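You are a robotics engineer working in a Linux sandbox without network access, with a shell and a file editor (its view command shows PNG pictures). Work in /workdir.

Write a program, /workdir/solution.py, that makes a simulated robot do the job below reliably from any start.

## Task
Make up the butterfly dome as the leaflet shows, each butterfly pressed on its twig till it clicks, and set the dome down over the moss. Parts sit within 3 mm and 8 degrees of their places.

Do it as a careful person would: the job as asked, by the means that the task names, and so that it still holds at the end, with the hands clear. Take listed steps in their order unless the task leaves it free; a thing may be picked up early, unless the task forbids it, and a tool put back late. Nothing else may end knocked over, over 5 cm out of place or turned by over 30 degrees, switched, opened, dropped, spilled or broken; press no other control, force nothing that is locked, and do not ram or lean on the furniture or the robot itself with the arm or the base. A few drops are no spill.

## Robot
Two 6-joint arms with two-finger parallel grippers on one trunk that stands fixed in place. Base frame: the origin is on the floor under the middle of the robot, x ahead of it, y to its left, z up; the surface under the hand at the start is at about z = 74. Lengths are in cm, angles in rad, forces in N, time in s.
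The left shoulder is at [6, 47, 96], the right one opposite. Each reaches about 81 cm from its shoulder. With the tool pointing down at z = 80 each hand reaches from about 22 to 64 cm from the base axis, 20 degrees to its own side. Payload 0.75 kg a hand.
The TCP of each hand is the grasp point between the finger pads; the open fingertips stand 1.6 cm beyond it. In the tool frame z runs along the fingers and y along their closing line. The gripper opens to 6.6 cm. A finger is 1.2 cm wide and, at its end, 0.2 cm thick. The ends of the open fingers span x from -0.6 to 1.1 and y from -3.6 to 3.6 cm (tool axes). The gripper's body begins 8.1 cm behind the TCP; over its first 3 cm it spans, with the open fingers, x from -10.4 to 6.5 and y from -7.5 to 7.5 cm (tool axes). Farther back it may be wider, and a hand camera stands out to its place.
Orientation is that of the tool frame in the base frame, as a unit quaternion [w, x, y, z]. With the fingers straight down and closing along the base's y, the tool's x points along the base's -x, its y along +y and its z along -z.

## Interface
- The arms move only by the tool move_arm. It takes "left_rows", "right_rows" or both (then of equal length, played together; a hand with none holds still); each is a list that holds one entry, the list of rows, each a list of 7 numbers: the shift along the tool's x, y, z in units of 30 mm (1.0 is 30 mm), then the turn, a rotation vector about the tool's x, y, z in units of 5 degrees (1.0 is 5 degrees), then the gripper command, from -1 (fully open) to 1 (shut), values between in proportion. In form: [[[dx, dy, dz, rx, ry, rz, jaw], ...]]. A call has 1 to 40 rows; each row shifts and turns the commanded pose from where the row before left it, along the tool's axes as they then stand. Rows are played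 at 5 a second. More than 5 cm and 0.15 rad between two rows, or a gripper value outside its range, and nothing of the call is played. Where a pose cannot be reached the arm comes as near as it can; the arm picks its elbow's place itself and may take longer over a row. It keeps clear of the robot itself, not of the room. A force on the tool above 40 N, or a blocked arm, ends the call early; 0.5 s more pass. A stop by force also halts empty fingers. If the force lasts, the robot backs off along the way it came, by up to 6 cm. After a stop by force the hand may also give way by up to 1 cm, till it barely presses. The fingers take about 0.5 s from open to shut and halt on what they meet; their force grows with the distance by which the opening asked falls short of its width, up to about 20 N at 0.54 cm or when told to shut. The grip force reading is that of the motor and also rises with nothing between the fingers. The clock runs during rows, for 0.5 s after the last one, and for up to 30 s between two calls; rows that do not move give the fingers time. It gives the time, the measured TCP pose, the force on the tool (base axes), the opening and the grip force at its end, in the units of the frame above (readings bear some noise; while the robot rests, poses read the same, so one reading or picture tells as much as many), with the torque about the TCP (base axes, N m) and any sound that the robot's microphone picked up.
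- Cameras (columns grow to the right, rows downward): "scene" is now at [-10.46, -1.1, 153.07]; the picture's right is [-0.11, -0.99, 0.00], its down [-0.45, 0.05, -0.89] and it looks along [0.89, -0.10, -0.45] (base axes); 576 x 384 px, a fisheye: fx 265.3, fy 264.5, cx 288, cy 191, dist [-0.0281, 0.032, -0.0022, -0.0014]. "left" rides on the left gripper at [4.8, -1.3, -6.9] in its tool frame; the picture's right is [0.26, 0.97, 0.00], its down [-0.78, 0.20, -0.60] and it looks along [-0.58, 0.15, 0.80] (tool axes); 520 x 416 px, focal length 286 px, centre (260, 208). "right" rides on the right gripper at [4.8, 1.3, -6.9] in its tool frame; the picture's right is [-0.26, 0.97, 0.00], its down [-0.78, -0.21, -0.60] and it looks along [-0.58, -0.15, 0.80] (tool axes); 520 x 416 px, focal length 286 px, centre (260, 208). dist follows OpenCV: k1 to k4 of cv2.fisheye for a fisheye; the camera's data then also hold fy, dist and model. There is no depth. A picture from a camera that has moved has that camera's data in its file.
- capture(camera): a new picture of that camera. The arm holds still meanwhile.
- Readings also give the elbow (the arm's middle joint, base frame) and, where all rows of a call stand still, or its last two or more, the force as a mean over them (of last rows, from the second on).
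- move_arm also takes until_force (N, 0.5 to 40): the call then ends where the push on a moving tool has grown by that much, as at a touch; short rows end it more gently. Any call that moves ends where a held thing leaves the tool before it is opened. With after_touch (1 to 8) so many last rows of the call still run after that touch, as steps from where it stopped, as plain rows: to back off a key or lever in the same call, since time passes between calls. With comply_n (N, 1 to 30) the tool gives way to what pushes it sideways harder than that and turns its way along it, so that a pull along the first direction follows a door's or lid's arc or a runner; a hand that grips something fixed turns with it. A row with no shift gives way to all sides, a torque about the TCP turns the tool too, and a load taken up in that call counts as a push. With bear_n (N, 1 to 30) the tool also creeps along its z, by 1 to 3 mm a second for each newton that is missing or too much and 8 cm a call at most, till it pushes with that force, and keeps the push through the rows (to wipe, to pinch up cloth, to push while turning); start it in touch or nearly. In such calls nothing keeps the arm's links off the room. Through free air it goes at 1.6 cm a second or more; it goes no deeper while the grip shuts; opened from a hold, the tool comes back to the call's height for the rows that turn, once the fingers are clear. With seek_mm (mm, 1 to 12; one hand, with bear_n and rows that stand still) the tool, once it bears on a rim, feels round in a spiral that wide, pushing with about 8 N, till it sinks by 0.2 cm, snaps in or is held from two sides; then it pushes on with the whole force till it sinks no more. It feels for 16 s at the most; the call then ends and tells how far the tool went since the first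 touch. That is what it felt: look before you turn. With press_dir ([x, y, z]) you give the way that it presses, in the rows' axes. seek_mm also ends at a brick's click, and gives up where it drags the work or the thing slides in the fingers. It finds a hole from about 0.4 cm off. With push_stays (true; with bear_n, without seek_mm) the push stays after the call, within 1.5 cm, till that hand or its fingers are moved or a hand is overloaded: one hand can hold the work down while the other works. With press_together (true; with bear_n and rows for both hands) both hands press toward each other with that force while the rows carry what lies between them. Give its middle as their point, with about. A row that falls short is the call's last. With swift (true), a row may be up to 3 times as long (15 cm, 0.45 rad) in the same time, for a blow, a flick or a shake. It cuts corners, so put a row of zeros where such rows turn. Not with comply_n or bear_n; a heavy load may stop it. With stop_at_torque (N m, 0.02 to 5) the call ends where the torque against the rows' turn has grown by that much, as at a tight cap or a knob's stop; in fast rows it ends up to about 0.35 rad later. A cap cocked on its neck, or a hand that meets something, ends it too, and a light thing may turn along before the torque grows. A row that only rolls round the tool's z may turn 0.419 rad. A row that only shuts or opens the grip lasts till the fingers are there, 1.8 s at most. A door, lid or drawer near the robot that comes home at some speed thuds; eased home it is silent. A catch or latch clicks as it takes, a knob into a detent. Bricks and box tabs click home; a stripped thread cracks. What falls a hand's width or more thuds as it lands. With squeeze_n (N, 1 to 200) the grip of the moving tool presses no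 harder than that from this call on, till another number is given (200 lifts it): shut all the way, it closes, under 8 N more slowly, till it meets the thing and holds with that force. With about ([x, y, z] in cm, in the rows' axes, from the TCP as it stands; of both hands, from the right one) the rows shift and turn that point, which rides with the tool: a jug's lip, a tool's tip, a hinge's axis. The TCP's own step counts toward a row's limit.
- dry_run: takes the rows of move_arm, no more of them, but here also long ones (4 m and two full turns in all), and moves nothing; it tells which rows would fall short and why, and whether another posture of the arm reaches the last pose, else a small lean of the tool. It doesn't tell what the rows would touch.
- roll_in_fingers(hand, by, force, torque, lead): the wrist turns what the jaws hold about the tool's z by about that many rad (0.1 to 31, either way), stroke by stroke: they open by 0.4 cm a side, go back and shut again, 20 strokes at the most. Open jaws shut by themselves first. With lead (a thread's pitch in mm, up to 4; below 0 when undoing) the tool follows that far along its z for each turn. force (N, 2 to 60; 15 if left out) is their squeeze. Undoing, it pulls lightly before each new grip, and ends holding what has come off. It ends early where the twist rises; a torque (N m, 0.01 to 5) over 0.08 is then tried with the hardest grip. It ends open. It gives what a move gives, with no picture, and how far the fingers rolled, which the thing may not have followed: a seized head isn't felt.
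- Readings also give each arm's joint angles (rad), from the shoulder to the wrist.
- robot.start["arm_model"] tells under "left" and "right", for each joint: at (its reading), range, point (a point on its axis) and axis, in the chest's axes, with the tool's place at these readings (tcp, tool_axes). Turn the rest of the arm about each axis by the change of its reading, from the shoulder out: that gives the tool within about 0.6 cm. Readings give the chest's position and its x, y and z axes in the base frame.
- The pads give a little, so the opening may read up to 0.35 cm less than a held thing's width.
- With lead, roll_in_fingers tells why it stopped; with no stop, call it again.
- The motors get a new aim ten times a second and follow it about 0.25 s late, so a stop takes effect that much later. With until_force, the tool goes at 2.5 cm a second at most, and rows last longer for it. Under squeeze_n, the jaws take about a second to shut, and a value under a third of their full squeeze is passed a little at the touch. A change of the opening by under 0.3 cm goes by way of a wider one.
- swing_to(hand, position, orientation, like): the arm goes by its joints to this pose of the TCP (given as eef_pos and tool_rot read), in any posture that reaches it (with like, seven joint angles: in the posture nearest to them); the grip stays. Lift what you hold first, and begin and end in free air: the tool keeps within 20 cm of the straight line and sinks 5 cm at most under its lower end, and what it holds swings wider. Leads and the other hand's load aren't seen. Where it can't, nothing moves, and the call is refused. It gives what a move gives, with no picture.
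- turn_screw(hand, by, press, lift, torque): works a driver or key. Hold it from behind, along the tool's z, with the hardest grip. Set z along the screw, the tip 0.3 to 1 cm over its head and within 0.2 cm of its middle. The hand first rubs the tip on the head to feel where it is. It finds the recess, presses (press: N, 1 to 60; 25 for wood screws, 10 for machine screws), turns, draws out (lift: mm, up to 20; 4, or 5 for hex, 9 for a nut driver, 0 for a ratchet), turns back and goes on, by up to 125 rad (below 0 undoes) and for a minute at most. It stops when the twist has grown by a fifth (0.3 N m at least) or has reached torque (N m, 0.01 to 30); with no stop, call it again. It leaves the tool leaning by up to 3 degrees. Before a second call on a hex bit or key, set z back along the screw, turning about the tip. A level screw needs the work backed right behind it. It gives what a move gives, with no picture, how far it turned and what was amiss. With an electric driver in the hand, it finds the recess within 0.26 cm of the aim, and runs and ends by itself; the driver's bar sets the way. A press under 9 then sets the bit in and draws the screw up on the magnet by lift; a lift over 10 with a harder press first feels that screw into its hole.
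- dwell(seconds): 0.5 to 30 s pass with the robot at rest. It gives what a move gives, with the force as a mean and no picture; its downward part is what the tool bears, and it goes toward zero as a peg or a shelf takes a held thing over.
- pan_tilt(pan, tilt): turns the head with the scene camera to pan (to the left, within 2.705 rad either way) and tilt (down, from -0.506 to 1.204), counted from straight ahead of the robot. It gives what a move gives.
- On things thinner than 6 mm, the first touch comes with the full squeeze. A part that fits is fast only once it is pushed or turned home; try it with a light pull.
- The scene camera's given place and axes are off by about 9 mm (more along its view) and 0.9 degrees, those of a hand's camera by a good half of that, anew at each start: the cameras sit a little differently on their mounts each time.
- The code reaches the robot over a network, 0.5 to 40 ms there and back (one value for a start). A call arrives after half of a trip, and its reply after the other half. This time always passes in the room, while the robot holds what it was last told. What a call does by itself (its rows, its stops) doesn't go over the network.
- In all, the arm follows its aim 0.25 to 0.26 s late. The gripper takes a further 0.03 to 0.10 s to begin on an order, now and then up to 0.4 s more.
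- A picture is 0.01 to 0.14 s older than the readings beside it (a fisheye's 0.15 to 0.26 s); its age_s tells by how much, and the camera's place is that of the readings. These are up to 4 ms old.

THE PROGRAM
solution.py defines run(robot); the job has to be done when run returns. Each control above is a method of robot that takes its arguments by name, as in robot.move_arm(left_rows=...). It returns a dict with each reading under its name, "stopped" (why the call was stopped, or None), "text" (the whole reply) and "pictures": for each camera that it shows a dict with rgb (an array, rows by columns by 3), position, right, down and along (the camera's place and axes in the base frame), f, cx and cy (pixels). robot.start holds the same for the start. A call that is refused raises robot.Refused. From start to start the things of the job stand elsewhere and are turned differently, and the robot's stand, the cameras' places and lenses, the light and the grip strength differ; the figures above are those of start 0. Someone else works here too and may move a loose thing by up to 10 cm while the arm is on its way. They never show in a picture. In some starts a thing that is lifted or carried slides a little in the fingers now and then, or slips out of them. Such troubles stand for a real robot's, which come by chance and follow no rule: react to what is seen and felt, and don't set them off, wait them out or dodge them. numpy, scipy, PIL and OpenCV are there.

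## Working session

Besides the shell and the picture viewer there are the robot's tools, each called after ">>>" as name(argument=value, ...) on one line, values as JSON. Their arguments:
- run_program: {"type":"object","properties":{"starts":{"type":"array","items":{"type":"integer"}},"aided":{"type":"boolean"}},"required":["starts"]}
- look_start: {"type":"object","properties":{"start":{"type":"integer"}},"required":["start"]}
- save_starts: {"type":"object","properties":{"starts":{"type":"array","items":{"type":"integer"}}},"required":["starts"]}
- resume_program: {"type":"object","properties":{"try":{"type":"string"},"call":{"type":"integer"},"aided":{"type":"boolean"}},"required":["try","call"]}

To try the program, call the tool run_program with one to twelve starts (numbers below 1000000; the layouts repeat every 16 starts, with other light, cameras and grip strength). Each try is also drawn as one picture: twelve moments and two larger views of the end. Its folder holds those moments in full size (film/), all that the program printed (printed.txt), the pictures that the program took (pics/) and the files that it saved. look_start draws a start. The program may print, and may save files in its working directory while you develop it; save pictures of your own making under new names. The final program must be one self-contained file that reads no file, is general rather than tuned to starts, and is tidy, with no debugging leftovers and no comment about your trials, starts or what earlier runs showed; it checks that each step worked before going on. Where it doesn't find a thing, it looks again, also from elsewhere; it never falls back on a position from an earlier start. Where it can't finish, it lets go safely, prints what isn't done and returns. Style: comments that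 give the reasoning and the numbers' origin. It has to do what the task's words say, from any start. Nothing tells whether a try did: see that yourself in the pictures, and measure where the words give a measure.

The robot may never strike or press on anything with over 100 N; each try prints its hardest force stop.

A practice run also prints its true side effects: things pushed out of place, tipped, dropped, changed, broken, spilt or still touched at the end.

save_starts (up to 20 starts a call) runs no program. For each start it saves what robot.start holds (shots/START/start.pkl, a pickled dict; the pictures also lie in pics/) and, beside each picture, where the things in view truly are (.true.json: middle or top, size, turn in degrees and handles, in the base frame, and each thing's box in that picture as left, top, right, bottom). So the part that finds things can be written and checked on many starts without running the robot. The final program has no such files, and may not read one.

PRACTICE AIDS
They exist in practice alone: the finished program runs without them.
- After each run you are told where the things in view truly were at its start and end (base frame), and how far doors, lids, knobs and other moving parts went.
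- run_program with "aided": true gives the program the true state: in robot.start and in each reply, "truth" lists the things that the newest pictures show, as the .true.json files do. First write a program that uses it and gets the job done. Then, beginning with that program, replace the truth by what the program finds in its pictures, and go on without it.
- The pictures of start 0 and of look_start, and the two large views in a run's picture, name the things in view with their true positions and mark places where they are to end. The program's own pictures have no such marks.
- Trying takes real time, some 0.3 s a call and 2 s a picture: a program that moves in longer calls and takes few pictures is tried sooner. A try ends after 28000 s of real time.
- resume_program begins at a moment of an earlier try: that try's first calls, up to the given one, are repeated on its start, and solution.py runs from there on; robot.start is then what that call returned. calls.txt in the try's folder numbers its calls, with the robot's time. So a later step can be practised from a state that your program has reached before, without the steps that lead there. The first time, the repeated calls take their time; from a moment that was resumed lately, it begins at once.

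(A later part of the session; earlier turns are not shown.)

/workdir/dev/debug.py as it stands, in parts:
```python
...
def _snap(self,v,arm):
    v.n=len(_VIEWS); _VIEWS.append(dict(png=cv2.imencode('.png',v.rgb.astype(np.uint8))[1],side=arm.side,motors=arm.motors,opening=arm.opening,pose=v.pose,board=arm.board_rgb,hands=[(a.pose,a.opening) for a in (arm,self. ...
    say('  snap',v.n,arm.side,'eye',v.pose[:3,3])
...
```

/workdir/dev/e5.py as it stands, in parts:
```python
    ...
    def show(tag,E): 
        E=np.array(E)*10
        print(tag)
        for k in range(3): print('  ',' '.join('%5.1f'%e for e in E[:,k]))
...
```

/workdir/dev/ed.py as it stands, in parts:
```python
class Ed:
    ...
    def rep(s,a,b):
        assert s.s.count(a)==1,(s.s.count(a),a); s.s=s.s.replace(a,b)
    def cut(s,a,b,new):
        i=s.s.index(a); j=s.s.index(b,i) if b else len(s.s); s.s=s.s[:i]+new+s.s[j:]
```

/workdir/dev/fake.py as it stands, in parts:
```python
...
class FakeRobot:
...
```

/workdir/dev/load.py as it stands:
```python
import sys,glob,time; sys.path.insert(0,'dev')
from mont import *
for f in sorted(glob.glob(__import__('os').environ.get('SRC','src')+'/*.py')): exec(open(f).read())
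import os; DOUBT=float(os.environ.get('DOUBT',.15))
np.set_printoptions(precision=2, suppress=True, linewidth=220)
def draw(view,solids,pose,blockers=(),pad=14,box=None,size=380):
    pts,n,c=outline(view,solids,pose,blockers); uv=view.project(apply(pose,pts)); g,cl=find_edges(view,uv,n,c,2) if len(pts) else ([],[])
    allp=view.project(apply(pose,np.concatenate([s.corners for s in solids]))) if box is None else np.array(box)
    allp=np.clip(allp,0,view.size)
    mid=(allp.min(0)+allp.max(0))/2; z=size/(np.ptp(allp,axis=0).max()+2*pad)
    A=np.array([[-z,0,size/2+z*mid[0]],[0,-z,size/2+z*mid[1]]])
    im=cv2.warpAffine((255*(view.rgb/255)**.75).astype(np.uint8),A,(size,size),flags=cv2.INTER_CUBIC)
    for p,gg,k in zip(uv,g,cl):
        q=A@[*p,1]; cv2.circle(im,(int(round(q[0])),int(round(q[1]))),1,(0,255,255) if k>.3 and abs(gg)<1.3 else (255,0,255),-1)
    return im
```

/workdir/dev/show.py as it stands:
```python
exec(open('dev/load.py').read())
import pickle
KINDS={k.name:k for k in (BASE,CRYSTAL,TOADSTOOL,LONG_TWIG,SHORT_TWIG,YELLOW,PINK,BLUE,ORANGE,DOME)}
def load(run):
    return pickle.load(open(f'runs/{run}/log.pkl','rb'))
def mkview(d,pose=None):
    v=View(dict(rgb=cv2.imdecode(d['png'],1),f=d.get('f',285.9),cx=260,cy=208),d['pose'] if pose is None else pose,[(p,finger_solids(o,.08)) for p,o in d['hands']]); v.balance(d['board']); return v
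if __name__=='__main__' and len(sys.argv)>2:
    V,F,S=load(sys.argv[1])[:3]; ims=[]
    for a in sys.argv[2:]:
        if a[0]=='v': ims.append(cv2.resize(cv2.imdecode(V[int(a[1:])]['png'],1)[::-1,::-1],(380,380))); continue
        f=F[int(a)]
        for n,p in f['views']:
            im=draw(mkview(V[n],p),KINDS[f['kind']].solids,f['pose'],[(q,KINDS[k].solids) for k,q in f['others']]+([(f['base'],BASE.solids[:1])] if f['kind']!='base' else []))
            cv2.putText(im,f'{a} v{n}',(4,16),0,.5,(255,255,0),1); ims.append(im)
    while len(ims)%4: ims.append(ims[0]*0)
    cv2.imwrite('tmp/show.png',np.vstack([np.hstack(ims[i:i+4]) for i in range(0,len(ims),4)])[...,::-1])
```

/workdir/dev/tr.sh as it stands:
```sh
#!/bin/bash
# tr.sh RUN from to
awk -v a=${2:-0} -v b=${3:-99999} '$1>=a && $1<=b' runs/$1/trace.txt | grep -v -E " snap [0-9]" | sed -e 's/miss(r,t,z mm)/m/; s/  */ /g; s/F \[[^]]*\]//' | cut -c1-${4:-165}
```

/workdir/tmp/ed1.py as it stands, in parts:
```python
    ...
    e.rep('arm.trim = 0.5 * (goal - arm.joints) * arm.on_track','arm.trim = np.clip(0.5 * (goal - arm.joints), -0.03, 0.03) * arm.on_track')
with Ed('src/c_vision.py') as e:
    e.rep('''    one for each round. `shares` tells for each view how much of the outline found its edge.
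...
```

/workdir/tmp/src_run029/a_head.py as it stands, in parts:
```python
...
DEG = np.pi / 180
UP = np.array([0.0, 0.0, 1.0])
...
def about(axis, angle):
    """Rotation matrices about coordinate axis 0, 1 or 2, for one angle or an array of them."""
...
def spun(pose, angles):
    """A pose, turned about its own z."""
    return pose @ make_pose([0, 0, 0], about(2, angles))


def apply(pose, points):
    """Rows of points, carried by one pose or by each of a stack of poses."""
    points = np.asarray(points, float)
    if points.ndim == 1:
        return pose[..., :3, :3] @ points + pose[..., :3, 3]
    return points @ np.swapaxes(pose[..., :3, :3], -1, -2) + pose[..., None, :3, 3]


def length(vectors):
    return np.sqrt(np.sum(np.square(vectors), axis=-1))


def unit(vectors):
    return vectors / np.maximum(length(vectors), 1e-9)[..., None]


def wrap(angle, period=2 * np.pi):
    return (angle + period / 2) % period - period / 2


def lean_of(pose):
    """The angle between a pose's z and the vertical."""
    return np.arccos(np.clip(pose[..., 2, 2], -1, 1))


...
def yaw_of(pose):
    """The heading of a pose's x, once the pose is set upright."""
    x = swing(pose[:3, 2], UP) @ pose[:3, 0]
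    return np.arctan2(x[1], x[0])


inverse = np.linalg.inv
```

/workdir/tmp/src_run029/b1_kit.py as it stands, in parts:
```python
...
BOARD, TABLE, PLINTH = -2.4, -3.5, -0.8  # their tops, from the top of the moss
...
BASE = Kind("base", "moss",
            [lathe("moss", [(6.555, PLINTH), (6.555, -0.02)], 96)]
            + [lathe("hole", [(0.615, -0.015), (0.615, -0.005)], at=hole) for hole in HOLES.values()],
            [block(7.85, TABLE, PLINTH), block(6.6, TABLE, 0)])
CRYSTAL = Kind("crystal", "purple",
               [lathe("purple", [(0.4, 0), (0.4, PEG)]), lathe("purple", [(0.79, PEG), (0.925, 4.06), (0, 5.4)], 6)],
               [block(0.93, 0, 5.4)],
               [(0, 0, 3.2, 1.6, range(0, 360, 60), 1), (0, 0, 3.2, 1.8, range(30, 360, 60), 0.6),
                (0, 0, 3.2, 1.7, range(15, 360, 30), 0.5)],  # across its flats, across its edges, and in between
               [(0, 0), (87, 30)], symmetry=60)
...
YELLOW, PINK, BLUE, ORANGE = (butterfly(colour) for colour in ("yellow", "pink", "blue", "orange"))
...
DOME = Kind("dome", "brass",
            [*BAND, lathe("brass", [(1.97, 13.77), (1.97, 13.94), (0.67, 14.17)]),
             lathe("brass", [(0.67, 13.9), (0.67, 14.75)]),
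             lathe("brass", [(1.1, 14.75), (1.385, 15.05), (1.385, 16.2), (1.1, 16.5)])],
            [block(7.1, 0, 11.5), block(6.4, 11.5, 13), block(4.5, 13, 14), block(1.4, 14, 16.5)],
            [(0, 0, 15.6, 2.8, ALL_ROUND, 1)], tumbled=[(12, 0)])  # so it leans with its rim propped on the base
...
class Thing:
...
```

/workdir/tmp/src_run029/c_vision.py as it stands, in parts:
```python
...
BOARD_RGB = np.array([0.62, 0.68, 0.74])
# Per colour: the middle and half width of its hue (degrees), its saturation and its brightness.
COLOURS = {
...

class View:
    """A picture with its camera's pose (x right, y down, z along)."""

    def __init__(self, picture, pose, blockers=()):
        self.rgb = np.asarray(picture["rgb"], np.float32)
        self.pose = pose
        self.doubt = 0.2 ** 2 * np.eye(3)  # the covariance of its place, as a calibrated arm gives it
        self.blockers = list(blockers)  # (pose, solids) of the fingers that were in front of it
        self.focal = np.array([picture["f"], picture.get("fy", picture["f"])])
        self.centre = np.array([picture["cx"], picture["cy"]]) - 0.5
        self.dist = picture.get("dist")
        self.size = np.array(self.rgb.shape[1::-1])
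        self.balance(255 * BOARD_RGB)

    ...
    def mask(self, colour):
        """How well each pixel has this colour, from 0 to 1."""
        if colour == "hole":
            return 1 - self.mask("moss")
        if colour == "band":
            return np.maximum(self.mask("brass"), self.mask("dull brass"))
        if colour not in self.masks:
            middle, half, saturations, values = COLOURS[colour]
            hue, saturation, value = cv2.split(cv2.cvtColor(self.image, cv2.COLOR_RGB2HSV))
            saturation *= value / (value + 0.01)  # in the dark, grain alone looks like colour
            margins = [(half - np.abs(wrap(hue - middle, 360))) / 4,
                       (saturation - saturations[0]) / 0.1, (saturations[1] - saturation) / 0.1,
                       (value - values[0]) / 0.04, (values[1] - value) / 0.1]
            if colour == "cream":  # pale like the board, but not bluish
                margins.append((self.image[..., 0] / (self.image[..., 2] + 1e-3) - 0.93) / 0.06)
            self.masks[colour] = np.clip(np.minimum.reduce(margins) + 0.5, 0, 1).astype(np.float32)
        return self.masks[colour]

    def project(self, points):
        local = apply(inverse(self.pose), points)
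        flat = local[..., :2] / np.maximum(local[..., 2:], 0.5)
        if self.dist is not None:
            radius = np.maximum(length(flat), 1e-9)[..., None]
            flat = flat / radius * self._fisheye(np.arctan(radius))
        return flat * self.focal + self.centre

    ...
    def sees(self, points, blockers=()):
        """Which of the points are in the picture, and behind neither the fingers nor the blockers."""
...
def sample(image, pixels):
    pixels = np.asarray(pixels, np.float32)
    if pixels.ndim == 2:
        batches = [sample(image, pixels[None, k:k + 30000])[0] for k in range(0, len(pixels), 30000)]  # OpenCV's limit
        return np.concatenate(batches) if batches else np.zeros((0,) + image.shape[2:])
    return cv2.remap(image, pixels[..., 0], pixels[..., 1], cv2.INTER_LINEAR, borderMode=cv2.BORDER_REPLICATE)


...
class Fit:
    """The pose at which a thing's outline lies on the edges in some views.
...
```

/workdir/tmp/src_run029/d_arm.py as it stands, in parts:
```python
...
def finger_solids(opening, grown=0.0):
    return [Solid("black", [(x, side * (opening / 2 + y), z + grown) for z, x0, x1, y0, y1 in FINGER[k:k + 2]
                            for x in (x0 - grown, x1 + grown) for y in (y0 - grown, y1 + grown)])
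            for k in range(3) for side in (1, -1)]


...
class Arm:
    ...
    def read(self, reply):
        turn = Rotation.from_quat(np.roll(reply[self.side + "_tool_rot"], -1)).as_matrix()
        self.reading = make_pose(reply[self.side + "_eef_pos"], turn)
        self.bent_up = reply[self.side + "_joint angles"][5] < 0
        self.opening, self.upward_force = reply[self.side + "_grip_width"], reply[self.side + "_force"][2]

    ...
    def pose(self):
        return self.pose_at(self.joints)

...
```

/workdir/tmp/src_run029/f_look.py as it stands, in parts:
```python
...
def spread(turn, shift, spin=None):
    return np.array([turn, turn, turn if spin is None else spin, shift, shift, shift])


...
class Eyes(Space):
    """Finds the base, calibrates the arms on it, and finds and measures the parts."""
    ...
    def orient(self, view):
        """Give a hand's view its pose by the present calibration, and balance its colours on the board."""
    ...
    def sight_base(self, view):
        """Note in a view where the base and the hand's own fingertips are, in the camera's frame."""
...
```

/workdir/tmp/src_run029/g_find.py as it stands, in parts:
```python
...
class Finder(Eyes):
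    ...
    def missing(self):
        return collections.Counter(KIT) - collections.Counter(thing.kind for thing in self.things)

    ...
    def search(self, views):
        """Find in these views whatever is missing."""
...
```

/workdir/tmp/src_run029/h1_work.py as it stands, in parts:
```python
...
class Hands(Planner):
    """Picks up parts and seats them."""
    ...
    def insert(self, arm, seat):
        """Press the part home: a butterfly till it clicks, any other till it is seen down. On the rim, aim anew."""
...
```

```bash
cd /workdir && export OMP_NUM_THREADS=1 && python - <<'EOF'
import sys; sys.path.insert(0,'dev')
from ed import Ed
with Ed('src/c_vision.py') as e:
    e.rep("""        self.rgb = np.asarray(picture["rgb"], np.float32)
""","""        # In bright light a channel is cut off at 255, which shifts the hues; there it counts for a seventh more.
        self.rgb = np.interp(picture["rgb"], (0, 240, 255), (0, 240, 290)).astype(np.float32)
""")
with Ed('dev/debug.py') as e:
    e.rep("v.rgb.astype(np.uint8)","np.interp(v.rgb,(0,240,290),(0,240,255)).round().astype(np.uint8)")
with Ed('dev/load.py') as e:
    e.rep("(view.rgb/255)**.75","np.minimum(view.rgb/255,1)**.75")
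EOF
cat > dev/expose.py <<'EOF'
# mean mask value on each part in the survey views, at simulated exposures (board G scaled to a level) and casts
import sys; RUNS=sys.argv[1:]; sys.argv=sys.argv[:1]
exec(open('dev/show.py').read())
def exposed(V,base,level,cast=(1,1,1),idx=range(16)):
    gain=level/np.median([v['board'][1] for v in V[:16]])*np.array(cast) if level else 1; out=[]; board={}
    for i in idx:
        d=V[i]; im=np.clip(cv2.imdecode(d['png'],1)*gain,0,255)
        if level and level<150: im=np.clip(im+np.random.default_rng(i).normal(0,1.5,im.shape),0,255)
        v=View(dict(rgb=im.round().astype(np.uint8),f=285.9,cx=260,cy=208),d['pose'],[(p,finger_solids(o,.08)) for p,o in d['hands']])
        class A: errors=np.zeros(15); mount=inverse(d['hands'][0][0])@d['pose']; pose_at=staticmethod(lambda q,d=d:d['hands'][0][0]); board_rgb=board.get(d['side'],255*BOARD_RGB)
        class E: pass
        E.base=Thing(BASE,base); v.arm,v.motors,v.opening=A,d['motors'],d['opening']; Eyes.orient(E,v); board[d['side']]=A.board_rgb; out.append(v)
    return out
if __name__=='__main__' and os.environ.get('MODE','mask')=='mask':
    conds=[(0,(1,1,1)),(110,(1,1,1)),(235,(1,1,1)),(255,(1,1,1)),(280,(1,1,1)),(255,(1.06,1,.94)),(255,(.94,1,1.06))]; R=collections.defaultdict(list)
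    for name in RUNS:
        V,F=load(name)[:2]; base=F[0]['base']; things=[(KINDS[n],p) for n,p in F[0]['others']]+[(DOME,F[0]['pose']),(BASE,base)]
        for c in conds:
            views=exposed(V,base,*c)
            for k,P in things:
                S=[s for s in k.solids if s.colour==k.colour][-(4 if 'fly' in k.name else 1):]; pts=apply(P,np.concatenate([s.middle+.45*(s.corners-s.middle) for s in S]))
                m=[np.mean(sample(v.mask(k.colour),v.project(pts))) for v in views if v.sees(pts).all() and length(v.pose[:3,3]-P[:3,3])<45]
                if m: R[c,k.colour].append(np.mean(m))
    for c in conds: print(c,' '.join('%s %.2f/%.2f'%(k,np.mean(x),np.min(x)) for (cc,k),x in R.items() if cc==c))
elif __name__=='__main__':
    from fake import *
    for name in RUNS:
        V,F=load(name)[:2]; base=F[0]['base']; ref=[Thing(KINDS[n],p) for n,p in F[0]['others']]+[Thing(DOME,F[0]['pose'])]
        b=Hands(FakeRobot(0)); b.base=Thing(BASE,base); views=exposed(V,base,float(os.environ['LEVEL'])); b.search(views)
        bad=['%s %.1f lean %.0f'%(t.kind.name,length(t.mark-r.mark),np.degrees(lean_of(inverse(t.pose)@r.pose))) for t in b.things for r in [min((r for r in ref if r.kind is t.kind),key=lambda r:length(r.mark-t.mark),default=t)] if length(t.mark-r.mark)>.6 or lean_of(inverse(t.pose)@r.pose)>.15]
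        for v in views: b.sight_base(v)
        print(name,'missing',[k.name for k in b.missing()],bad,'base',sum('base' in v.sightings for v in views),'fingers',sum('fingers' in v.sightings for v in views),flush=True)
EOF
R="024_start65 024_start71 024_start75 024_start79 025_start3211 025_start6412 029_start163 029_start235 029_start253 029_start286"
(SRC=tmp/src_run029 python dev/expose.py $R > tmp/o1.txt 2>&1 &  python dev/expose.py $R > tmp/o2.txt 2>&1; wait); cat tmp/o1.txt; echo; cat tmp/o2.txt
```

```text
(0, (1, 1, 1)) purple 0.98/0.86 red 0.87/0.75 bark 0.98/0.82 yellow 0.97/0.90 pink 1.00/0.96 blue 1.00/1.00 orange 1.00/1.00 brass 0.87/0.81 moss 1.00/1.00
(110, (1, 1, 1)) purple 0.98/0.86 red 0.87/0.75 bark 0.98/0.81 yellow 0.97/0.89 pink 0.99/0.92 blue 1.00/1.00 orange 1.00/1.00 brass 0.87/0.81 moss 1.00/1.00
(235, (1, 1, 1)) purple 0.98/0.84 red 0.82/0.74 bark 0.96/0.79 yellow 0.74/0.42 pink 0.80/0.51 blue 1.00/1.00 orange 0.95/0.53 brass 0.84/0.80 moss 1.00/1.00
(255, (1, 1, 1)) purple 0.98/0.83 red 0.75/0.66 bark 0.92/0.73 yellow 0.44/0.14 pink 0.46/0.01 blue 1.00/0.99 orange 0.92/0.50 brass 0.82/0.78 moss 1.00/1.00
(280, (1, 1, 1)) purple 0.97/0.81 red 0.65/0.54 bark 0.88/0.54 yellow 0.13/0.01 pink 0.14/0.00 blue 0.99/0.97 orange 0.72/0.47 brass 0.76/0.63 moss 1.00/1.00
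(255, (1.06, 1, 0.94)) purple 0.97/0.83 red 0.74/0.63 bark 0.98/0.86 yellow 0.20/0.03 pink 0.33/0.03 blue 1.00/1.00 orange 0.85/0.50 brass 0.80/0.73 moss 1.00/1.00
(255, (0.94, 1, 1.06)) purple 0.98/0.83 red 0.76/0.67 bark 0.84/0.52 yellow 0.72/0.44 pink 0.51/0.00 blue 1.00/0.99 orange 0.94/0.50 brass 0.83/0.78 moss 1.00/1.00

(0, (1, 1, 1)) purple 0.98/0.88 red 0.91/0.82 bark 0.98/0.89 yellow 0.98/0.90 pink 1.00/1.00 blue 1.00/1.00 orange 1.00/1.00 brass 0.88/0.81 moss 1.00/1.00
(110, (1, 1, 1)) purple 0.98/0.86 red 0.87/0.75 bark 0.98/0.81 yellow 0.97/0.89 pink 0.99/0.92 blue 1.00/1.00 orange 1.00/1.00 brass 0.87/0.81 moss 1.00/1.00
(235, (1, 1, 1)) purple 0.97/0.85 red 0.91/0.82 bark 0.98/0.87 yellow 0.87/0.66 pink 1.00/1.00 blue 1.00/1.00 orange 0.99/0.94 brass 0.87/0.83 moss 1.00/1.00
(255, (1, 1, 1)) purple 0.96/0.85 red 0.86/0.78 bark 0.94/0.76 yellow 0.68/0.27 pink 0.81/0.57 blue 1.00/0.99 orange 0.95/0.61 brass 0.86/0.81 moss 1.00/1.00
(280, (1, 1, 1)) purple 0.97/0.84 red 0.76/0.69 bark 0.89/0.58 yellow 0.27/0.17 pink 0.44/0.01 blue 1.00/0.99 orange 0.91/0.50 brass 0.83/0.78 moss 1.00/1.00
(255, (1.06, 1, 0.94)) purple 0.97/0.84 red 0.83/0.76 bark 0.98/0.88 yellow 0.47/0.16 pink 0.84/0.71 blue 1.00/1.00 orange 0.95/0.56 brass 0.84/0.80 moss 1.00/1.00
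(255, (0.94, 1, 1.06)) purple 0.97/0.85 red 0.88/0.82 bark 0.94/0.62 yellow 0.82/0.49 pink 0.88/0.64 blue 1.00/0.99 orange 0.95/0.67 brass 0.89/0.85 moss 1.00/1.00
```

```bash
cd /workdir && export OMP_NUM_THREADS=1 && python - <<'EOF'
import sys; sys.path.insert(0,'dev')
from ed import Ed
with Ed('src/c_vision.py') as e:
    e.cut("# Per colour: the middle","\n\nclass View:",'''# The shades of each colour: the middle and half width of the hue (degrees), the saturation and the brightness.
COLOURS = {
    "red": [(1, 11, (0.42, 2), (0.08, 9))],
    "orange": [(22, 8, (0.52, 2), (0.26, 9)), (28, 10, (0.42, 2), (0.55, 9))],  # in plain light, and in glare
    "yellow": [(51, 9, (0.48, 2), (0.2, 9)), (60, 14, (0.30, 2), (0.62, 9))],
    "pink": [(331, 19, (0.20, 2), (0.2, 9)), (310, 30, (0.16, 2), (0.58, 9))],
    "blue": [(220, 16, (0.40, 2), (0.1, 9))],
    "purple": [(268, 26, (0.27, 2), (0.08, 9))],
    "moss": [(88, 22, (0.33, 2), (0.05, 9))],
    "brass": [(39, 12, (0.47, 2), (0.08, 9))],
    "band": [(39, 12, (0.47, 2), (0.08, 9)), (42, 22, (0.20, 2), (0.05, 0.52))],  # brass, bright or dull
    "bark": [(27, 17, (0.30, 2), (0.04, 0.46))],
    "cream": [(35, 180, (-1, 0.24), (0.24, 9))],
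    "black": [(0, 999, (-1, 0.36), (-1, 0.30))],
}
''')
    e.cut('''        if colour == "band":''','''    def project''','''        if colour not in self.masks:
            hue, saturation, value = cv2.split(cv2.cvtColor(self.image, cv2.COLOR_RGB2HSV))
            saturation *= value / (value + 0.01)  # in the dark, grain alone looks like colour
            margin = np.max([np.min([(half - np.abs(wrap(hue - middle, 360))) / 4,
                                     (saturation - palest) / 0.1, (fullest - saturation) / 0.1,
                                     (value - darkest) / 0.04, (brightest - value) / 0.1], axis=0)
                             for middle, half, (palest, fullest), (darkest, brightest) in COLOURS[colour]], axis=0)
            if colour == "cream":  # pale like the board, but not bluish
                margin = np.minimum(margin, (self.image[..., 0] / (self.image[..., 2] + 1e-3) - 0.93) / 0.06)
            self.masks[colour] = np.clip(margin + 0.5, 0, 1).astype(np.float32)
        return self.masks[colour]

''')
EOF
R="024_start65 024_start71 024_start75 024_start79 025_start3211 025_start6412 029_start163 029_start235 029_start253 029_start286"
(python dev/expose.py $R > tmp/o2.txt 2>&1; MODE=s LEVEL=0 python dev/expose.py 029_start300 025_start3211 >> tmp/o2.txt 2>&1) & (MODE=s LEVEL=265 python dev/expose.py 024_start71 029_start235 029_start253 029_start163 > tmp/o1.txt 2>&1); wait; cat tmp/o2.txt tmp/o1.txt
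```

```text
(0, (1, 1, 1)) purple 0.98/0.88 red 0.91/0.82 bark 0.98/0.89 yellow 0.99/0.92 pink 1.00/1.00 blue 1.00/1.00 orange 1.00/1.00 brass 0.88/0.81 moss 1.00/1.00
(110, (1, 1, 1)) purple 0.98/0.86 red 0.87/0.75 bark 0.98/0.81 yellow 0.99/0.91 pink 1.00/1.00 blue 1.00/1.00 orange 1.00/1.00 brass 0.87/0.81 moss 1.00/1.00
(235, (1, 1, 1)) purple 0.97/0.85 red 0.91/0.82 bark 0.98/0.87 yellow 0.96/0.87 pink 1.00/1.00 blue 1.00/1.00 orange 1.00/1.00 brass 0.87/0.83 moss 1.00/1.00
(255, (1, 1, 1)) purple 0.96/0.85 red 0.86/0.78 bark 0.94/0.76 yellow 0.94/0.83 pink 0.99/0.93 blue 1.00/0.99 orange 0.99/0.96 brass 0.86/0.81 moss 1.00/1.00
(280, (1, 1, 1)) purple 0.97/0.84 red 0.76/0.69 bark 0.89/0.58 yellow 0.95/0.85 pink 0.68/0.29 blue 1.00/0.99 orange 0.97/0.75 brass 0.83/0.78 moss 1.00/1.00
(255, (1.06, 1, 0.94)) purple 0.97/0.84 red 0.83/0.76 bark 0.98/0.88 yellow 0.97/0.90 pink 0.99/0.96 blue 1.00/1.00 orange 1.00/0.98 brass 0.84/0.80 moss 1.00/1.00
(255, (0.94, 1, 1.06)) purple 0.97/0.85 red 0.88/0.82 bark 0.94/0.62 yellow 0.90/0.76 pink 1.00/1.00 blue 1.00/0.99 orange 0.98/0.92 brass 0.89/0.85 moss 1.00/1.00
029_start300 missing [] ['pink butterfly 0.4 lean 45'] base 11 fingers 16
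025_start3211 missing ['crystal'] [] base 10 fingers 15
024_start71 missing [] ['yellow butterfly 0.6 lean 51'] base 12 fingers 14
029_start235 missing [] [] base 10 fingers 16
029_start253 missing [] [] base 12 fingers 14
029_start163 missing [] [] base 11 fingers 16
```

```bash
cd /workdir && export OMP_NUM_THREADS=1 && cat > tmp/fp.py <<'EOF'
import sys; RUNS=sys.argv[1:]; sys.argv=sys.argv[:1]
exec(open('dev/show.py').read())
out=[]
for name in RUNS:
    V,F=load(name)[:2]; base=F[0]['base']; P=apply(base,[(x,y,TABLE) for x in (-22,-20,-19,17,19) for y in range(-30,31,2)]+[(x,y,TABLE) for x in range(-18,2,2) for y in (-40,-37,37,40)]); R=[]
    for i in range(16):
        v=mkview(V[i]); px=v.project(P[v.sees(P)])
        if len(px): R.append(np.c_[sample(cv2.cvtColor(v.image,cv2.COLOR_RGB2HSV),px),sample(v.mask('orange'),px),sample(v.mask('yellow'),px),sample(v.mask('pink'),px)])
    R=np.vstack(R); R=R[R[:,2]>.3]
    out.append('%s h%.0f s%.2f/%.2f v%.2f o%.2f y%.2f'%(name[9:],np.median(R[:,0]),*np.percentile(R[:,1],[50,90]),np.median(R[:,2]),*R[:,3:5].mean(0)))
for i in range(0,len(out),4): print(' | '.join(out[i:i+4]))
EOF
python tmp/fp.py $(cd runs; ls -d 024_* 025_* 029_*)
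cat > tmp/y71.py <<'EOF'
import sys; sys.argv=sys.argv[:1]; __name__='x'
exec(open('dev/expose.py').read()); from fake import *
V,F=load('024_start71')[:2]; base=F[0]['base']; b=Hands(FakeRobot(0)); b.base=Thing(BASE,base); views=exposed(V,base,265)
b.things=[Thing(KINDS[n],p) for n,p in F[0]['others'] if 'yellow' not in n]+[Thing(DOME,F[0]['pose'])]
f0=b.fit; ims=[]; R=[]
def ff(v,k,g,*a,**o):
    r=f0(v,k,g,*a,**o); R.append((r,v,g)); return r
b.fit=ff; b.search(views)
for r,v,g in sorted(R,key=lambda x:-x[0].evidence)[:6]: print(np.degrees(lean_of(g)).round(),r.evidence,r.shares,r.counts,r.pose[:3,3])
for r,v,g in (max(R,key=lambda x:x[0].evidence),max(R,key=lambda x:x[0].evidence-999*lean_of(x[2]))): ims.append(np.hstack([draw(u,YELLOW.solids,r.pose,size=260) for u in v]))
cv2.imwrite('tmp/show.png',np.vstack(ims)[...,::-1])
EOF
python tmp/y71.py
```

```text
65 h37 s0.31/0.36 v0.66 o0.00 y0.00 | 66 h37 s0.33/0.37 v0.68 o0.00 y0.00 | 67 h37 s0.32/0.37 v0.68 o0.00 y0.00 | 68 h37 s0.33/0.37 v0.69 o0.00 y0.00
70 h37 s0.31/0.35 v0.67 o0.00 y0.00 | 71 h37 s0.32/0.37 v0.67 o0.00 y0.00 | 72 h38 s0.34/0.39 v0.66 o0.01 y0.00 | 75 h37 s0.33/0.38 v0.69 o0.01 y0.00
76 h37 s0.33/0.37 v0.68 o0.00 y0.00 | 77 h37 s0.33/0.38 v0.66 o0.01 y0.00 | 78 h37 s0.33/0.37 v0.67 o0.00 y0.00 | 79 h36 s0.31/0.35 v0.68 o0.00 y0.00
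10410 h36 s0.32/0.36 v0.69 o0.00 y0.00 | 1603 h37 s0.34/0.38 v0.67 o0.01 y0.00 | 2407 h37 s0.33/0.37 v0.67 o0.00 y0.00 | 3211 h37 s0.28/0.34 v0.69 o0.00 y0.00
4013 h37 s0.32/0.36 v0.66 o0.00 y0.00 | 4815 h37 s0.33/0.37 v0.68 o0.00 y0.00 | 5608 h37 s0.34/0.37 v0.64 o0.00 y0.00 | 6412 h37 s0.32/0.36 v0.68 o0.00 y0.00
7206 h37 s0.33/0.38 v0.70 o0.01 y0.00 | 8009 h37 s0.33/0.37 v0.67 o0.00 y0.00 | 8800 h37 s0.32/0.37 v0.68 o0.00 y0.00 | 9605 h37 s0.32/0.36 v0.69 o0.00 y0.00
112 h37 s0.31/0.36 v0.69 o0.00 y0.00 | 129 h36 s0.34/0.38 v0.66 o0.01 y0.00 | 146 h37 s0.34/0.38 v0.67 o0.00 y0.00 | 163 h37 s0.33/0.37 v0.67 o0.00 y0.00
180 h37 s0.33/0.36 v0.68 o0.00 y0.00 | 197 h37 s0.32/0.36 v0.69 o0.00 y0.00 | 215 h37 s0.31/0.36 v0.67 o0.00 y0.00 | 235 h37 s0.31/0.36 v0.68 o0.00 y0.00
253 h36 s0.32/0.36 v0.66 o0.00 y0.00 | 271 h37 s0.34/0.37 v0.68 o0.00 y0.00 | 286 h37 s0.31/0.36 v0.68 o0.00 y0.00 | 300 h37 s0.31/0.36 v0.70 o0.00 y0.00
0.0 306.0 [0.9  0.92 0.97 0.87 0.86 0.85] [124  78  31  38  63  54] [ 32.81 -16.06  76.18]
50.0 88.0 [0.75 0.65 0.69 0.35 0.5  0.44] [128  74  45  31  52  52] [ 33.01 -16.75  77.55]
50.0 74.0 [0.73 0.64 0.69 0.24 0.54 0.43] [128  76  45  38  50  51] [ 32.95 -16.65  77.77]
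55.0 32.0 [0.64 0.52 0.46 0.45 0.6  0.49] [105  62  48  44  52  41] [ 31.82 -14.99  77.04]
55.0 18.0 [0.61 0.55 0.46 0.43 0.48 0.51] [103  62  50  44  54  43] [ 31.82 -14.97  77.05]
55.0 15.0 [0.5  0.67 0.5  0.38 0.57 0.52] [108  57  42  53  49  48] [ 31.84 -14.89  77.08]
```

View /workdir/tmp/show.png

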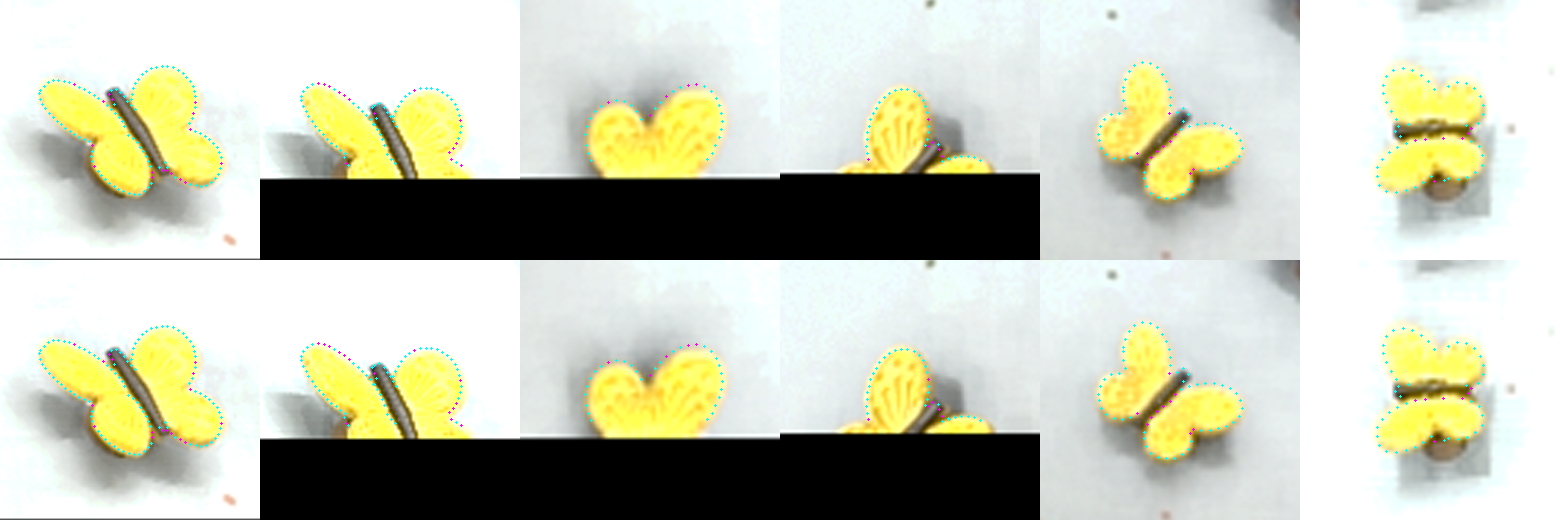

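```bash
cd /workdir && export OMP_NUM_THREADS=1 && cat > tmp/y71.py <<'EOF'
import sys; sys.argv=sys.argv[:1]; __name__='x'
exec(open('dev/expose.py').read()); from fake import *
V,F=load('024_start71')[:2]; base=F[0]['base']; b=Hands(FakeRobot(0)); b.base=Thing(BASE,base); views=exposed(V,base,265)
print([(n,p[:3,3],np.degrees(lean_of(p))) for n,p in F[0]['others'] if 'yellow' in n])
b.things=[Thing(KINDS[n],p) for n,p in F[0]['others'] if 'fly' not in n]+[Thing(DOME,F[0]['pose'])]
f0=b.fit; ims=[]; R=[]
def ff(v,k,g,*a,**o):
    r=f0(v,k,g,*a,**o)
    if k is YELLOW: R.append((r,v,g))
    return r
b.fit=ff; b.search(views)
for r,v,g in sorted(R,key=lambda x:-x[0].evidence)[:6]: print(np.degrees(lean_of(g)).round(),r.evidence,r.shares,r.counts,r.pose[:3,3])
EOF
python tmp/y71.py; grep -E "yellow|FAILED" runs/024_start71/trace.txt | cut -c1-140 | head
```

```text
[('yellow butterfly', array([ 32.97, -16.75,  77.23]), np.float64(51.39372176363764))]
0.0 306.0 [0.9  0.92 0.97 0.87 0.86 0.85] [124  78  31  38  63  54] [ 32.81 -16.06  76.18]
50.0 88.0 [0.75 0.65 0.69 0.35 0.5  0.44] [128  74  45  31  52  52] [ 33.01 -16.75  77.55]
50.0 74.0 [0.73 0.64 0.69 0.24 0.54 0.43] [128  76  45  38  50  51] [ 32.95 -16.65  77.77]
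55.0 32.0 [0.64 0.52 0.46 0.45 0.6  0.49] [105  62  48  44  52  41] [ 31.82 -14.99  77.04]
55.0 18.0 [0.61 0.55 0.46 0.43 0.48 0.51] [103  62  50  44  54  43] [ 31.82 -14.97  77.05]
55.0 15.0 [0.5  0.67 0.5  0.38 0.57 0.52] [108  57  42  53  49  48] [ 31.84 -14.89  77.08]
110    found yellow butterfly [ 32.97 -16.77  77.23] lean 51.4 yaw -3
810 PLAN yellow butterfly on the front left twig from [ 32.66 -15.75  78.06] 0.06 right [ 32.31 -15.95  79.44] tilt -19 head 94 stopover 4.9
828   fit 216 yellow butterfly [0.29] [161] [ 32.91 -17.21  77.22] lean 51.0 yaw 0 moved [-0.06 -0.45 -0.  ] 
828 FAILED the yellow butterfly isn't where it was
834 FORGET yellow butterfly
858    found yellow butterfly [ 32.85 -16.03  76.08] lean 0.1 yaw 1
858 PLAN yellow butterfly on the front left twig from [ 32.84 -16.03  77.42] 0.85 right [ 33.12 -16.14  78.14] tilt 15 head 34 yellow b 0.3s
864   fit 218 yellow butterfly [0.93] [165] [ 32.87 -16.05  76.1 ] lean 0.3 yaw 1 moved [ 0.02 -0.02  0.02] 
878   fit 219 yellow butterfly [0.9] [216] [ 32.65 -16.05  79.08] lean 1.1 yaw 1 moved [-0.06 -0.01  0.17] 
900   fit 223 yellow butterfly [0.89 0.5 ] [216  26] [42.31  2.56 84.55] lean 1.1 yaw -0 moved [ 0.02 -0.   -0.02] 
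```

```bash
cd /workdir && export OMP_NUM_THREADS=1 && cat > tmp/c129.py <<'EOF'
import sys; sys.argv=sys.argv[:1]
exec(open('dev/show.py').read())
V,F=load('029_start129')[:2]; P=F[17]['pose']; base=F[17]['base']; ims=[]
for i,d in enumerate(V):
    if d['t']<255: continue
    v=mkview(d); m=apply(P,CRYSTAL.mark)
    if not v.sees(m[None]+[[0,0,0],[0,0,2]]).all() or length(v.pose[:3,3]-m)>19: continue
    im=draw(v,CRYSTAL.solids[:1],P,box=v.project(apply(P,CRYSTAL.corners)),size=250,pad=4); cv2.putText(im,'%d t%d az%.0f'%(i,d['t'],np.degrees(np.arctan2(*(m-v.pose[:3,3])[1::-1]))),(4,16),0,.5,(255,255,0),1); ims.append(im)
print(len(ims)); ims=ims[:12]+ims[12::3][:12]
while len(ims)%6: ims.append(ims[0]*0)
cv2.imwrite('tmp/show.png',np.vstack([np.hstack(ims[i:i+6]) for i in range(0,len(ims),6)])[...,::-1])
EOF
python tmp/c129.py; dev/tr.sh 029_start129 243 265 | cut -c1-110
```

```text
8
243 glide l to [58.83 -1.34 78.13] m [-0.1 -1.2 0.1]  w 1.46 call 79
245 glide l to [58.83 -1.34 78.07] m [-0.5 -0.1 -0.2]  w 1.46 call 81
245 PRESS call 81
246 nudge [ 0.02 -0.01 -0.25] foot [58.8 -1.33 77.87]  w 1.46 call 82
247 nudge [ 0.01 -0. -0.25] foot [58.83 -1.38 77.84]  w 1.46 call 83
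248 nudge [-0. 0.01 -0.25] foot [58.83 -1.34 77.67]  w 1.46 call 84
249 nudge [-0. -0. -0.25] foot [58.82 -1.35 77.36]  w 1.46 call 85
250 nudge [ 0. 0. -0.25] foot [58.81 -1.36 77.14]  w 1.43 call 86
251 nudge [ 0. 0.01 -0.25] foot [58.81 -1.36 76.88]  w 1.43 call 87
252 nudge [ 0. 0.01 -0.25] foot [58.83 -1.37 76.67]  w 1.43 call 88
254 nudge [-0. 0.01 -0.25] foot [58.82 -1.34 76.37]  w 1.43 call 89
255 nudge [ 0. -0. -0.25] foot [58.84 -1.35 76.32]  w 1.43 call 90
256 nudge [-0.01 0. -0.25] foot [58.92 -1.39 76.29]  w 1.43 call 91
256 fit 14 base [0.9 0.97] [336 301] [53.86 -1.38 77.49] lean 0.0 yaw -0 moved [-0. -0.01 0. ] 
256 fit 15 crystal [0.77 0.75] [86 20] [59.15 -1.5 76.35] lean 3.2 yaw -57 moved [ 0.23 -0.08 0.04] 
256 WATCH offset [ 0.29 -0.11 0.06] lean 3.2
256 RELEASE call 93
259 jaw 2.6 -> 2.57 0.2 call 95
260 glide l to [58.8 -1.32 79.99] m [-0.7 1.2 -3.2]  w 2.57 call 96
261 glide l to [58.27 -0.43 81.15] m [-0.6 1.5 -3.1]  w 2.57 call 97
264 glide l to [57.03 1.66 83.87] m [-0.1 0.4 -0.7]  w 2.57 call 98
264 fit 16 base [0.99 0.95] [152 321] [53.87 -1.38 77.49] lean 0.0 yaw -0 moved [ 0.01 -0. 0. ] 
264 fit 17 crystal [0.94 0.98] [90 45] [59.04 -1.36 76.32] lean 1.5 yaw -59 moved [0.16 0.03 0.03] 
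264 CHECK crystal in the rear hole True [0.16 0.03 0.03] lean 1.5 yaw -59
```

View /workdir/tmp/show.png

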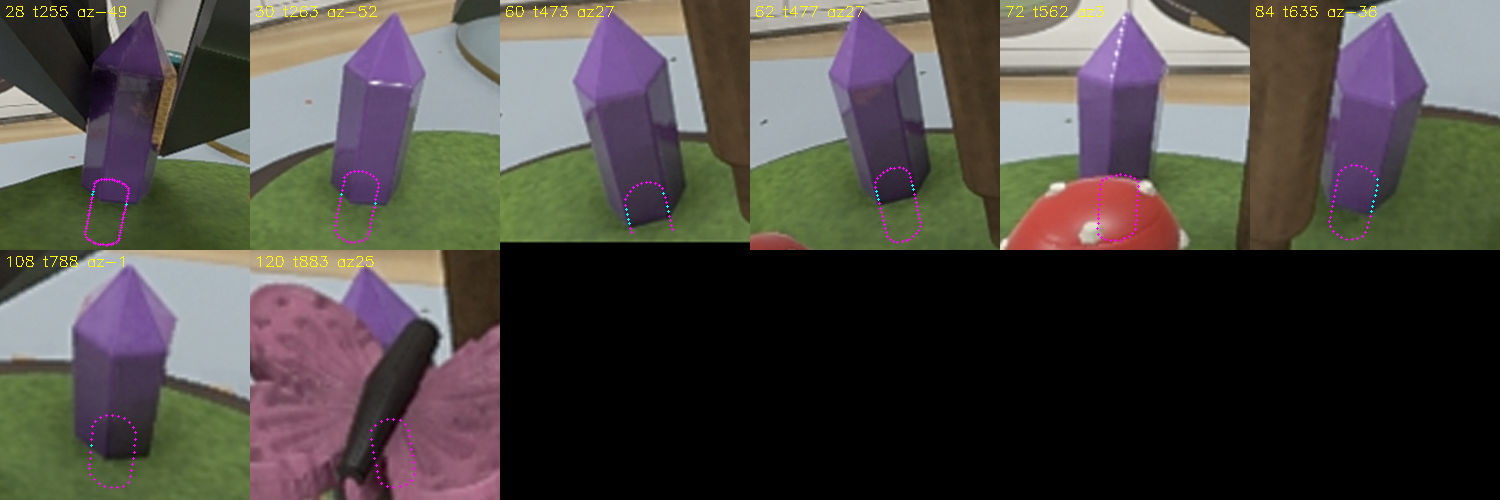

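```bash
cd /workdir && export OMP_NUM_THREADS=1 && cat > dev/facets.py <<'EOF'
import sys; RUNS=sys.argv[1:]; sys.argv=sys.argv[:1]
exec(open('dev/show.py').read())
YAW={0:-105,1:151,2:-48,3:-92,4:-52,5:-29,6:179,8:147,12:-71,13:-146,14:161,15:178,11:49}
def creases(view,pose,blockers=()):
    angles=np.arange(0,360,2)*DEG; total=np.zeros(len(angles))
    facing=about(2,angles)[:,:2,0]@unit(apply(inverse(pose),view.pose[:3,3])[:2])>0.5
    for ends in (((0.82,0,1.8),(0.915,0,3.8)),((0.85,0,4.17),(0.4,0,4.82))):
        points=apply(spun(pose,angles),np.linspace(*ends,12))
        seen=view.sees(points.reshape(-1,3),blockers).reshape(len(angles),-1)
        shade=np.log(sample(view.image,view.project(points)).sum(axis=-1)+0.05)
        total+=np.abs(np.mean((np.roll(shade,2,axis=0)-np.roll(shade,-2,axis=0))*seen,axis=1))*facing
    return total.reshape(6,-1).sum(axis=0)
for name in RUNS:
    V,F=load(name)[:2]; out=[]; lay=int(name.split('start')[1])%16; done=set()
    for f in F:
        if f['kind']!='crystal' or f['views'][0][0] in done: continue
        done.add(f['views'][0][0]); o=[]; T=0
        for n,p in f['views']:
            v=mkview(V[n],p); P=Fit([v],CRYSTAL.solids,f['pose'],spread(.02,.15,.001),reaches=(5,3,2)).pose; s=creases(v,P); T=T+s
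            o.append('%d'%wrap(np.degrees(yaw_of(P))+2*np.argmax(s)-(YAW.get(lay,0)+90 if len(done)<3 else 0),60)+('?' if s.max()<2.2*np.median(s) else ''))
        out.append(','.join(o)+('=%d'%wrap(np.degrees(yaw_of(P))+2*np.argmax(T),60) if len(o)>1 else ''))
    print(name[4:],lay in YAW,' '.join(out[:8]))
EOF
python dev/facets.py $(cd runs; ls -d 024_* 025_* 029_*)
```

```text
start65 True 3 9? 28?,-3=-9 -27?,-3=0 13?,-4=13 0,-16=-2
start66 True -2 -3 0?,23?=0 0?,23=0 -5?,24?=-5 1,0=0
start67 True 2 0? 1?,0=1 4?,0=4 -2?,-2=-2 -2,-2=-2
start68 True 0 -2 5,1=5 5,7=5 4,4=4 -4,3?=-2
start70 True 0 -10? 3,5=3 2,4=2 2,12=2 -3,-19?=-3
start71 False 6 5 29,29=29 29 -27 -13?,-11=-11 -12?,-6=-12 -12,-11=-13
start72 True 0 27? 23,-16=-16 24?,-17=-17 25?,-18=-18 0,1?=0
start75 True 0 -6? 12?,16=16 12?,-5=16 20?,0=18 16,-1=-1
start76 True -1 0 -5?,-21?=0 0,-20=0 0,-12=0 21?,1=0
start77 True -1 6? 3,-12=3 2,-11=2 2,-13=2 -1,-1=-1
start78 True -3 23? 11,-2=11 11?,1=1 11,-14=11 8,-3=-1
start79 True -2 3? -1,0=-1 1 0 0,-9?=0 1,3?=1 8?,10=10
start10410 False 0 2 -10?,25=-10 3,19=3 3?,21=3 0,0=0 26,-11=-13
start1603 True -1 1? 1,9=1 1,5=1 -1?,2=-1 4?,8=4 -2?,1?=-2 19,1=1
start2407 False 6 5 -24 29,-27=-29 -25 -25 3,0=1 2,2=2
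start3211 True 1 -1 0,25=0 0?,22=0 -1?,28=-1 -2,0=0 -15?,0=0
start4013 True 3 1? 0,-21=0 -1?,-21=-1 0?,-20=0 -3,-21?=-3 -29,-15?=-27
start4815 True -3 -8? 0,1=0 0 2 3,0=3 2,0=2 15,3?=15
start5608 True -1 2? 1?,3=1 4,-23=4 10,0=10 -1,4=0 -24?,19?=-26
start6412 True -2 -2 -1?,-1=-1 -1,-1=-1 -1,0=-1 20?,-7=0 11,3?=9
start7206 True -2 -3 1,3=1 1,5=1 2,2=2 -3,-1=-1 16,-7?=18
start8009 False 9 12? 11?,-16=9 7,-16=7 8?,-17=8 -4,-18?=-2 7?,-14?=5
start8800 True -1 2? 1,1=1 3,3=3 8?,-1=8 -2,3=-2 -6?,1=1
start9605 True 3? 3 3,19?=3 7,1=5 6,4=6 3,0=3 4,0=4 4,-1=-1
start112 True 0 1 1,3=1 2,4=2 3,1=3 -1,-1=-1 -7,-1=-5
start129 True 8 1 -11,-17=-11 -7,-15=-7 12?,-15=12 8,-17=-17 12,-11?=12
start146 True -1 21? 2?,22=2 4?,22=4 -9?,22=2 3?,23=3 -10?,23=-10 0?,0=0
start163 True -3 -1? 0?,5=0 -1?,14=-1 0?,12=0 3?,3=3 -2,19=-2 21,-2=0
start180 True 4 5? 2,4=2 3,-16=3 5,7=5 -1,6?=4 -4,-4=-4 3,-6?=1
start197 True 25? 3 6,0=6 6,8=6 4,8=4 8,-1=6 -11,-17?=-11
start215 False 5 7 28,-29=28 -29 28 0,0=0 1,3=1 1,1=1
start235 True 0 -6 28?,16=26 1?,17=1 27?,17=27 0,-2=-2 -12?,1=1
start253 True -2 -2? 3,0=3 1,-22=1 3,-22=3 4,-21=4 3,17=3 0,3=1
start271 True 1 -23? 0,0=0 0 -1 1,-2=1 0,0=0 1,-2=1
start286 True 0 4? 0?,0=0 0?,-14?=1 27?,-14=-14 0,-16?=0 5,0?=3
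start300 True -1 -5? -2?,21=-2 -1?,22=-1 0,21=0 21?,0=0 12,6?=10
```

```bash
cd /workdir && export OMP_NUM_THREADS=1 && ls runs/029_start129 && cat > tmp/spin2.py <<'EOF'
import sys; sys.argv=sys.argv[:1]
exec(open('dev/show.py').read())
END={112:-148,129:80,146:-30,163:-90,180:152,197:-30,215:-152,235:-91,253:-88,286:28,300:-92}
for s,y in END.items():
    V,F=load('029_start%d'%s)[:2]; j=[i for i,f in enumerate(F) if f['kind']=='crystal'][-2]; P=F[j]['pose']; m=apply(P,CRYSTAL.mark); C={}
    for f in F[j:]:
        for n,p in f['views']:
            if length(p[:3,3]-m)>20 or f['kind']=='base': continue
            v=mkview(V[n],p); v.blockers+=[(q,KINDS[k].solids) for k,q in f['others']+[(f['kind'],f['pose'])] if k!='crystal']+[(f['base'],BASE.solids[:1])]
            if v.sees(apply(P,CRYSTAL.solids[1].corners)+.05*UP).mean()>.75: C[n]=(v,np.degrees(np.arctan2(*(m-p[:3,3])[1::-1])))
    out=[]
    for (a,aa),(b,ab) in list(itertools.combinations(C.values(),2)):
        if not 9<(aa-ab)%30<21 or len(out)>7: continue
        fits=[Fit([a,b],CRYSTAL.solids,spun(P,k*DEG),spread(.02,.2,.3),reaches=(8,5,3,2,2,1.5)) for k in (7,22,37,52)]
        f=max(fits,key=lambda f:f.share); out.append(int(wrap(np.degrees(yaw_of(f.pose))-y-90,60)))
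    print(s,out)
EOF
python tmp/spin2.py
```

```text
calls.txt
film
film.png
log.pkl
pics
printed.txt
solution.py
trace.txt
112 [0, 0, -2, -1]
129 [8, 6, 6]
146 []
163 [-2, 3, -1, 3, 2, -8, -1, 0]
180 []
197 [0, 1, 0, 1, 20, 0, -2]
215 [2, 1, 0, 0, -1, 0, -1, 0]
235 [0, 0, 0, 0, 5, 4, 2, 2]
253 [-3, -3, -3, -3]
286 [-2, -3, 1, 0, 0, 2, -8, -8]
300 [0, 0, 0, 0, 0, 0, 0, 0]
```

```bash
cd /workdir && dev/tr.sh 029_start163 672 860 | grep -v -E "glide|nudge|LIFT|BRING" | cut -c1-175 | head -40
```

```text
675 fit 83 base [0.87 0.97] [230 196] [49.86 -6.59 77.49] lean 0.0 yaw 0 moved [ 0.01 0.01 -0. ] 
675 fit 84 short twig [0.72 0.89] [ 64 113] [47.79 -9.96 76.31] lean 0.3 yaw -15 moved [0.02 0.04 0.01] 
675 CHECK short twig in the front right hole True [0.02 0.04 0.01] lean 0.3 yaw -15
683 travel right [ 45.47 -30.82 111.04] tilt 12 head 32 miss [-0.12 -0.17 -0.25] q [ 0.37 0.1 1.3 0.04 1.54 -0.18] call 375
683 fit 85 dome [0.84] [55] [ 57.01 -26.47 75.01] lean 0.2 yaw -3 moved [ 0.02 -0. 0. ] 
683 PLAN long twig in the rear left hole from [51.33 9.48 79.33] 1.02 left [51.29 9.51 81.21] tilt 30 head -40 long twi 0.7s
683 GRASP call 376
686 travel right [ 33.58 -35.38 111.84] tilt -3 head 23 miss [-0.06 -0.13 -0.18] q [ 0.4 -0.15 1.55 0. 1.8 0. ] call 377
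693 travel left [49.18 11.25 85.98] tilt 30 head -40 miss [-0.09 0.09 -0.03] q [-0.69 0.54 1.58 -0. 0.51 0.01] call 378
693 fit 86 long twig [0.96] [162] [51.44 9.39 75.09] lean 0.6 yaw 11 moved [ 0.11 -0.11 0.06] 
701 jaw 0 -> 1.13 9.2 call 384
703 jaw 0 -> 1.11 26.1 call 385
708 fit 87 long twig [0.88] [225] [51.52 9.39 78.33] lean 3.7 yaw 10 moved [0.01 0.04 0.29] 
708 FAILED the long twig can't be put there as it is held
712 fit 88 long twig [0.84] [226] [51.66 9.46 81.37] lean 3.6 yaw 11 moved [ 0.01 0.01 -0. ] 
712 FAILED the long twig can't be put there as it is held
717 FAILED the long twig can't be put there as it is held
722 FAILED the long twig can't be put there as it is held
730 travel left [36.99 -0.01 84.18] tilt 30 head -59 miss [ 0.02 -0.01 0.14] q [-0.99 0.57 1.58 -0.01 0.46 0.05] call 403
730 SET_DOWN call 403
735 PRESS call 407
738 RELEASE call 410
741 TEXT ['heard: thud']
741 jaw 2.3 -> 2.28 0.1 call 412
746 FORGET long twig
752 travel left [ 33.4 35.38 111.79] tilt -3 head -23 miss [-0.06 -0.05 -0.3 ] q [-0.4 -0.15 1.55 0. 1.8 0. ] call 416
755 travel right [ 45.49 -30.82 111.04] tilt 12 head 32 miss [-0.29 -0.09 -0.18] q [ 0.37 0.1 1.3 0.04 1.54 -0.18] call 417
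755 fit 89 dome [0.82] [56] [ 57.02 -26.45 75.01] lean 0.2 yaw -3 moved [0.01 0.01 0. ] 
758 travel right [ 33.58 -35.38 111.84] tilt -3 head 23 miss [ 0.04 -0.06 -0.24] q [ 0.4 -0.15 1.55 0. 1.8 0. ] call 419
763 travel left [ 31.75 7.52 101.38] tilt 5 head -66 miss [-0.14 -0.1 -0.02] q [-0.99 0.33 1.28 -0.02 1.45 0.17] call 420
767 travel left [ 28.3 2.44 101.38] tilt 5 head -26 miss [ 0.02 -0.05 -0.01] q [-1.13 0.45 1.09 0.05 1.53 -0.67] call 422
773 travel left [ 39.2 8.94 101.38] tilt 5 head -116 miss [-0.11 -0.11 0. ] q [-0.82 0.51 0.99 -0.08 1.61 1.21] call 424
773 SEARCH [101, 102, 103] missing [] 1s
773 found long twig [36.72 0.75 75.48] lean 90.4 yaw 120
773 PLAN long twig in the rear left hole from [34.55 4.46 75.45] 0.61 left [33.83 5.68 76.16] tilt 50 head -60 long twi 0.5s
773 GRASP call 425
787 travel left [31.39 9.78 80.11] tilt 50 head -60 miss [-0.04 -0.19 0.1 ] q [-0.94 0.44 2.31 0.16 -0.49 -0.06] call 427
787 fit 90 long twig [0.64] [125] [36.86 0.59 75.61] lean 90.5 yaw 119 moved [ 0.14 -0.16 0.13] 
795 jaw 0 -> 1.14 6.6 call 433
796 jaw 0 -> 1.07 28.5 call 434
```

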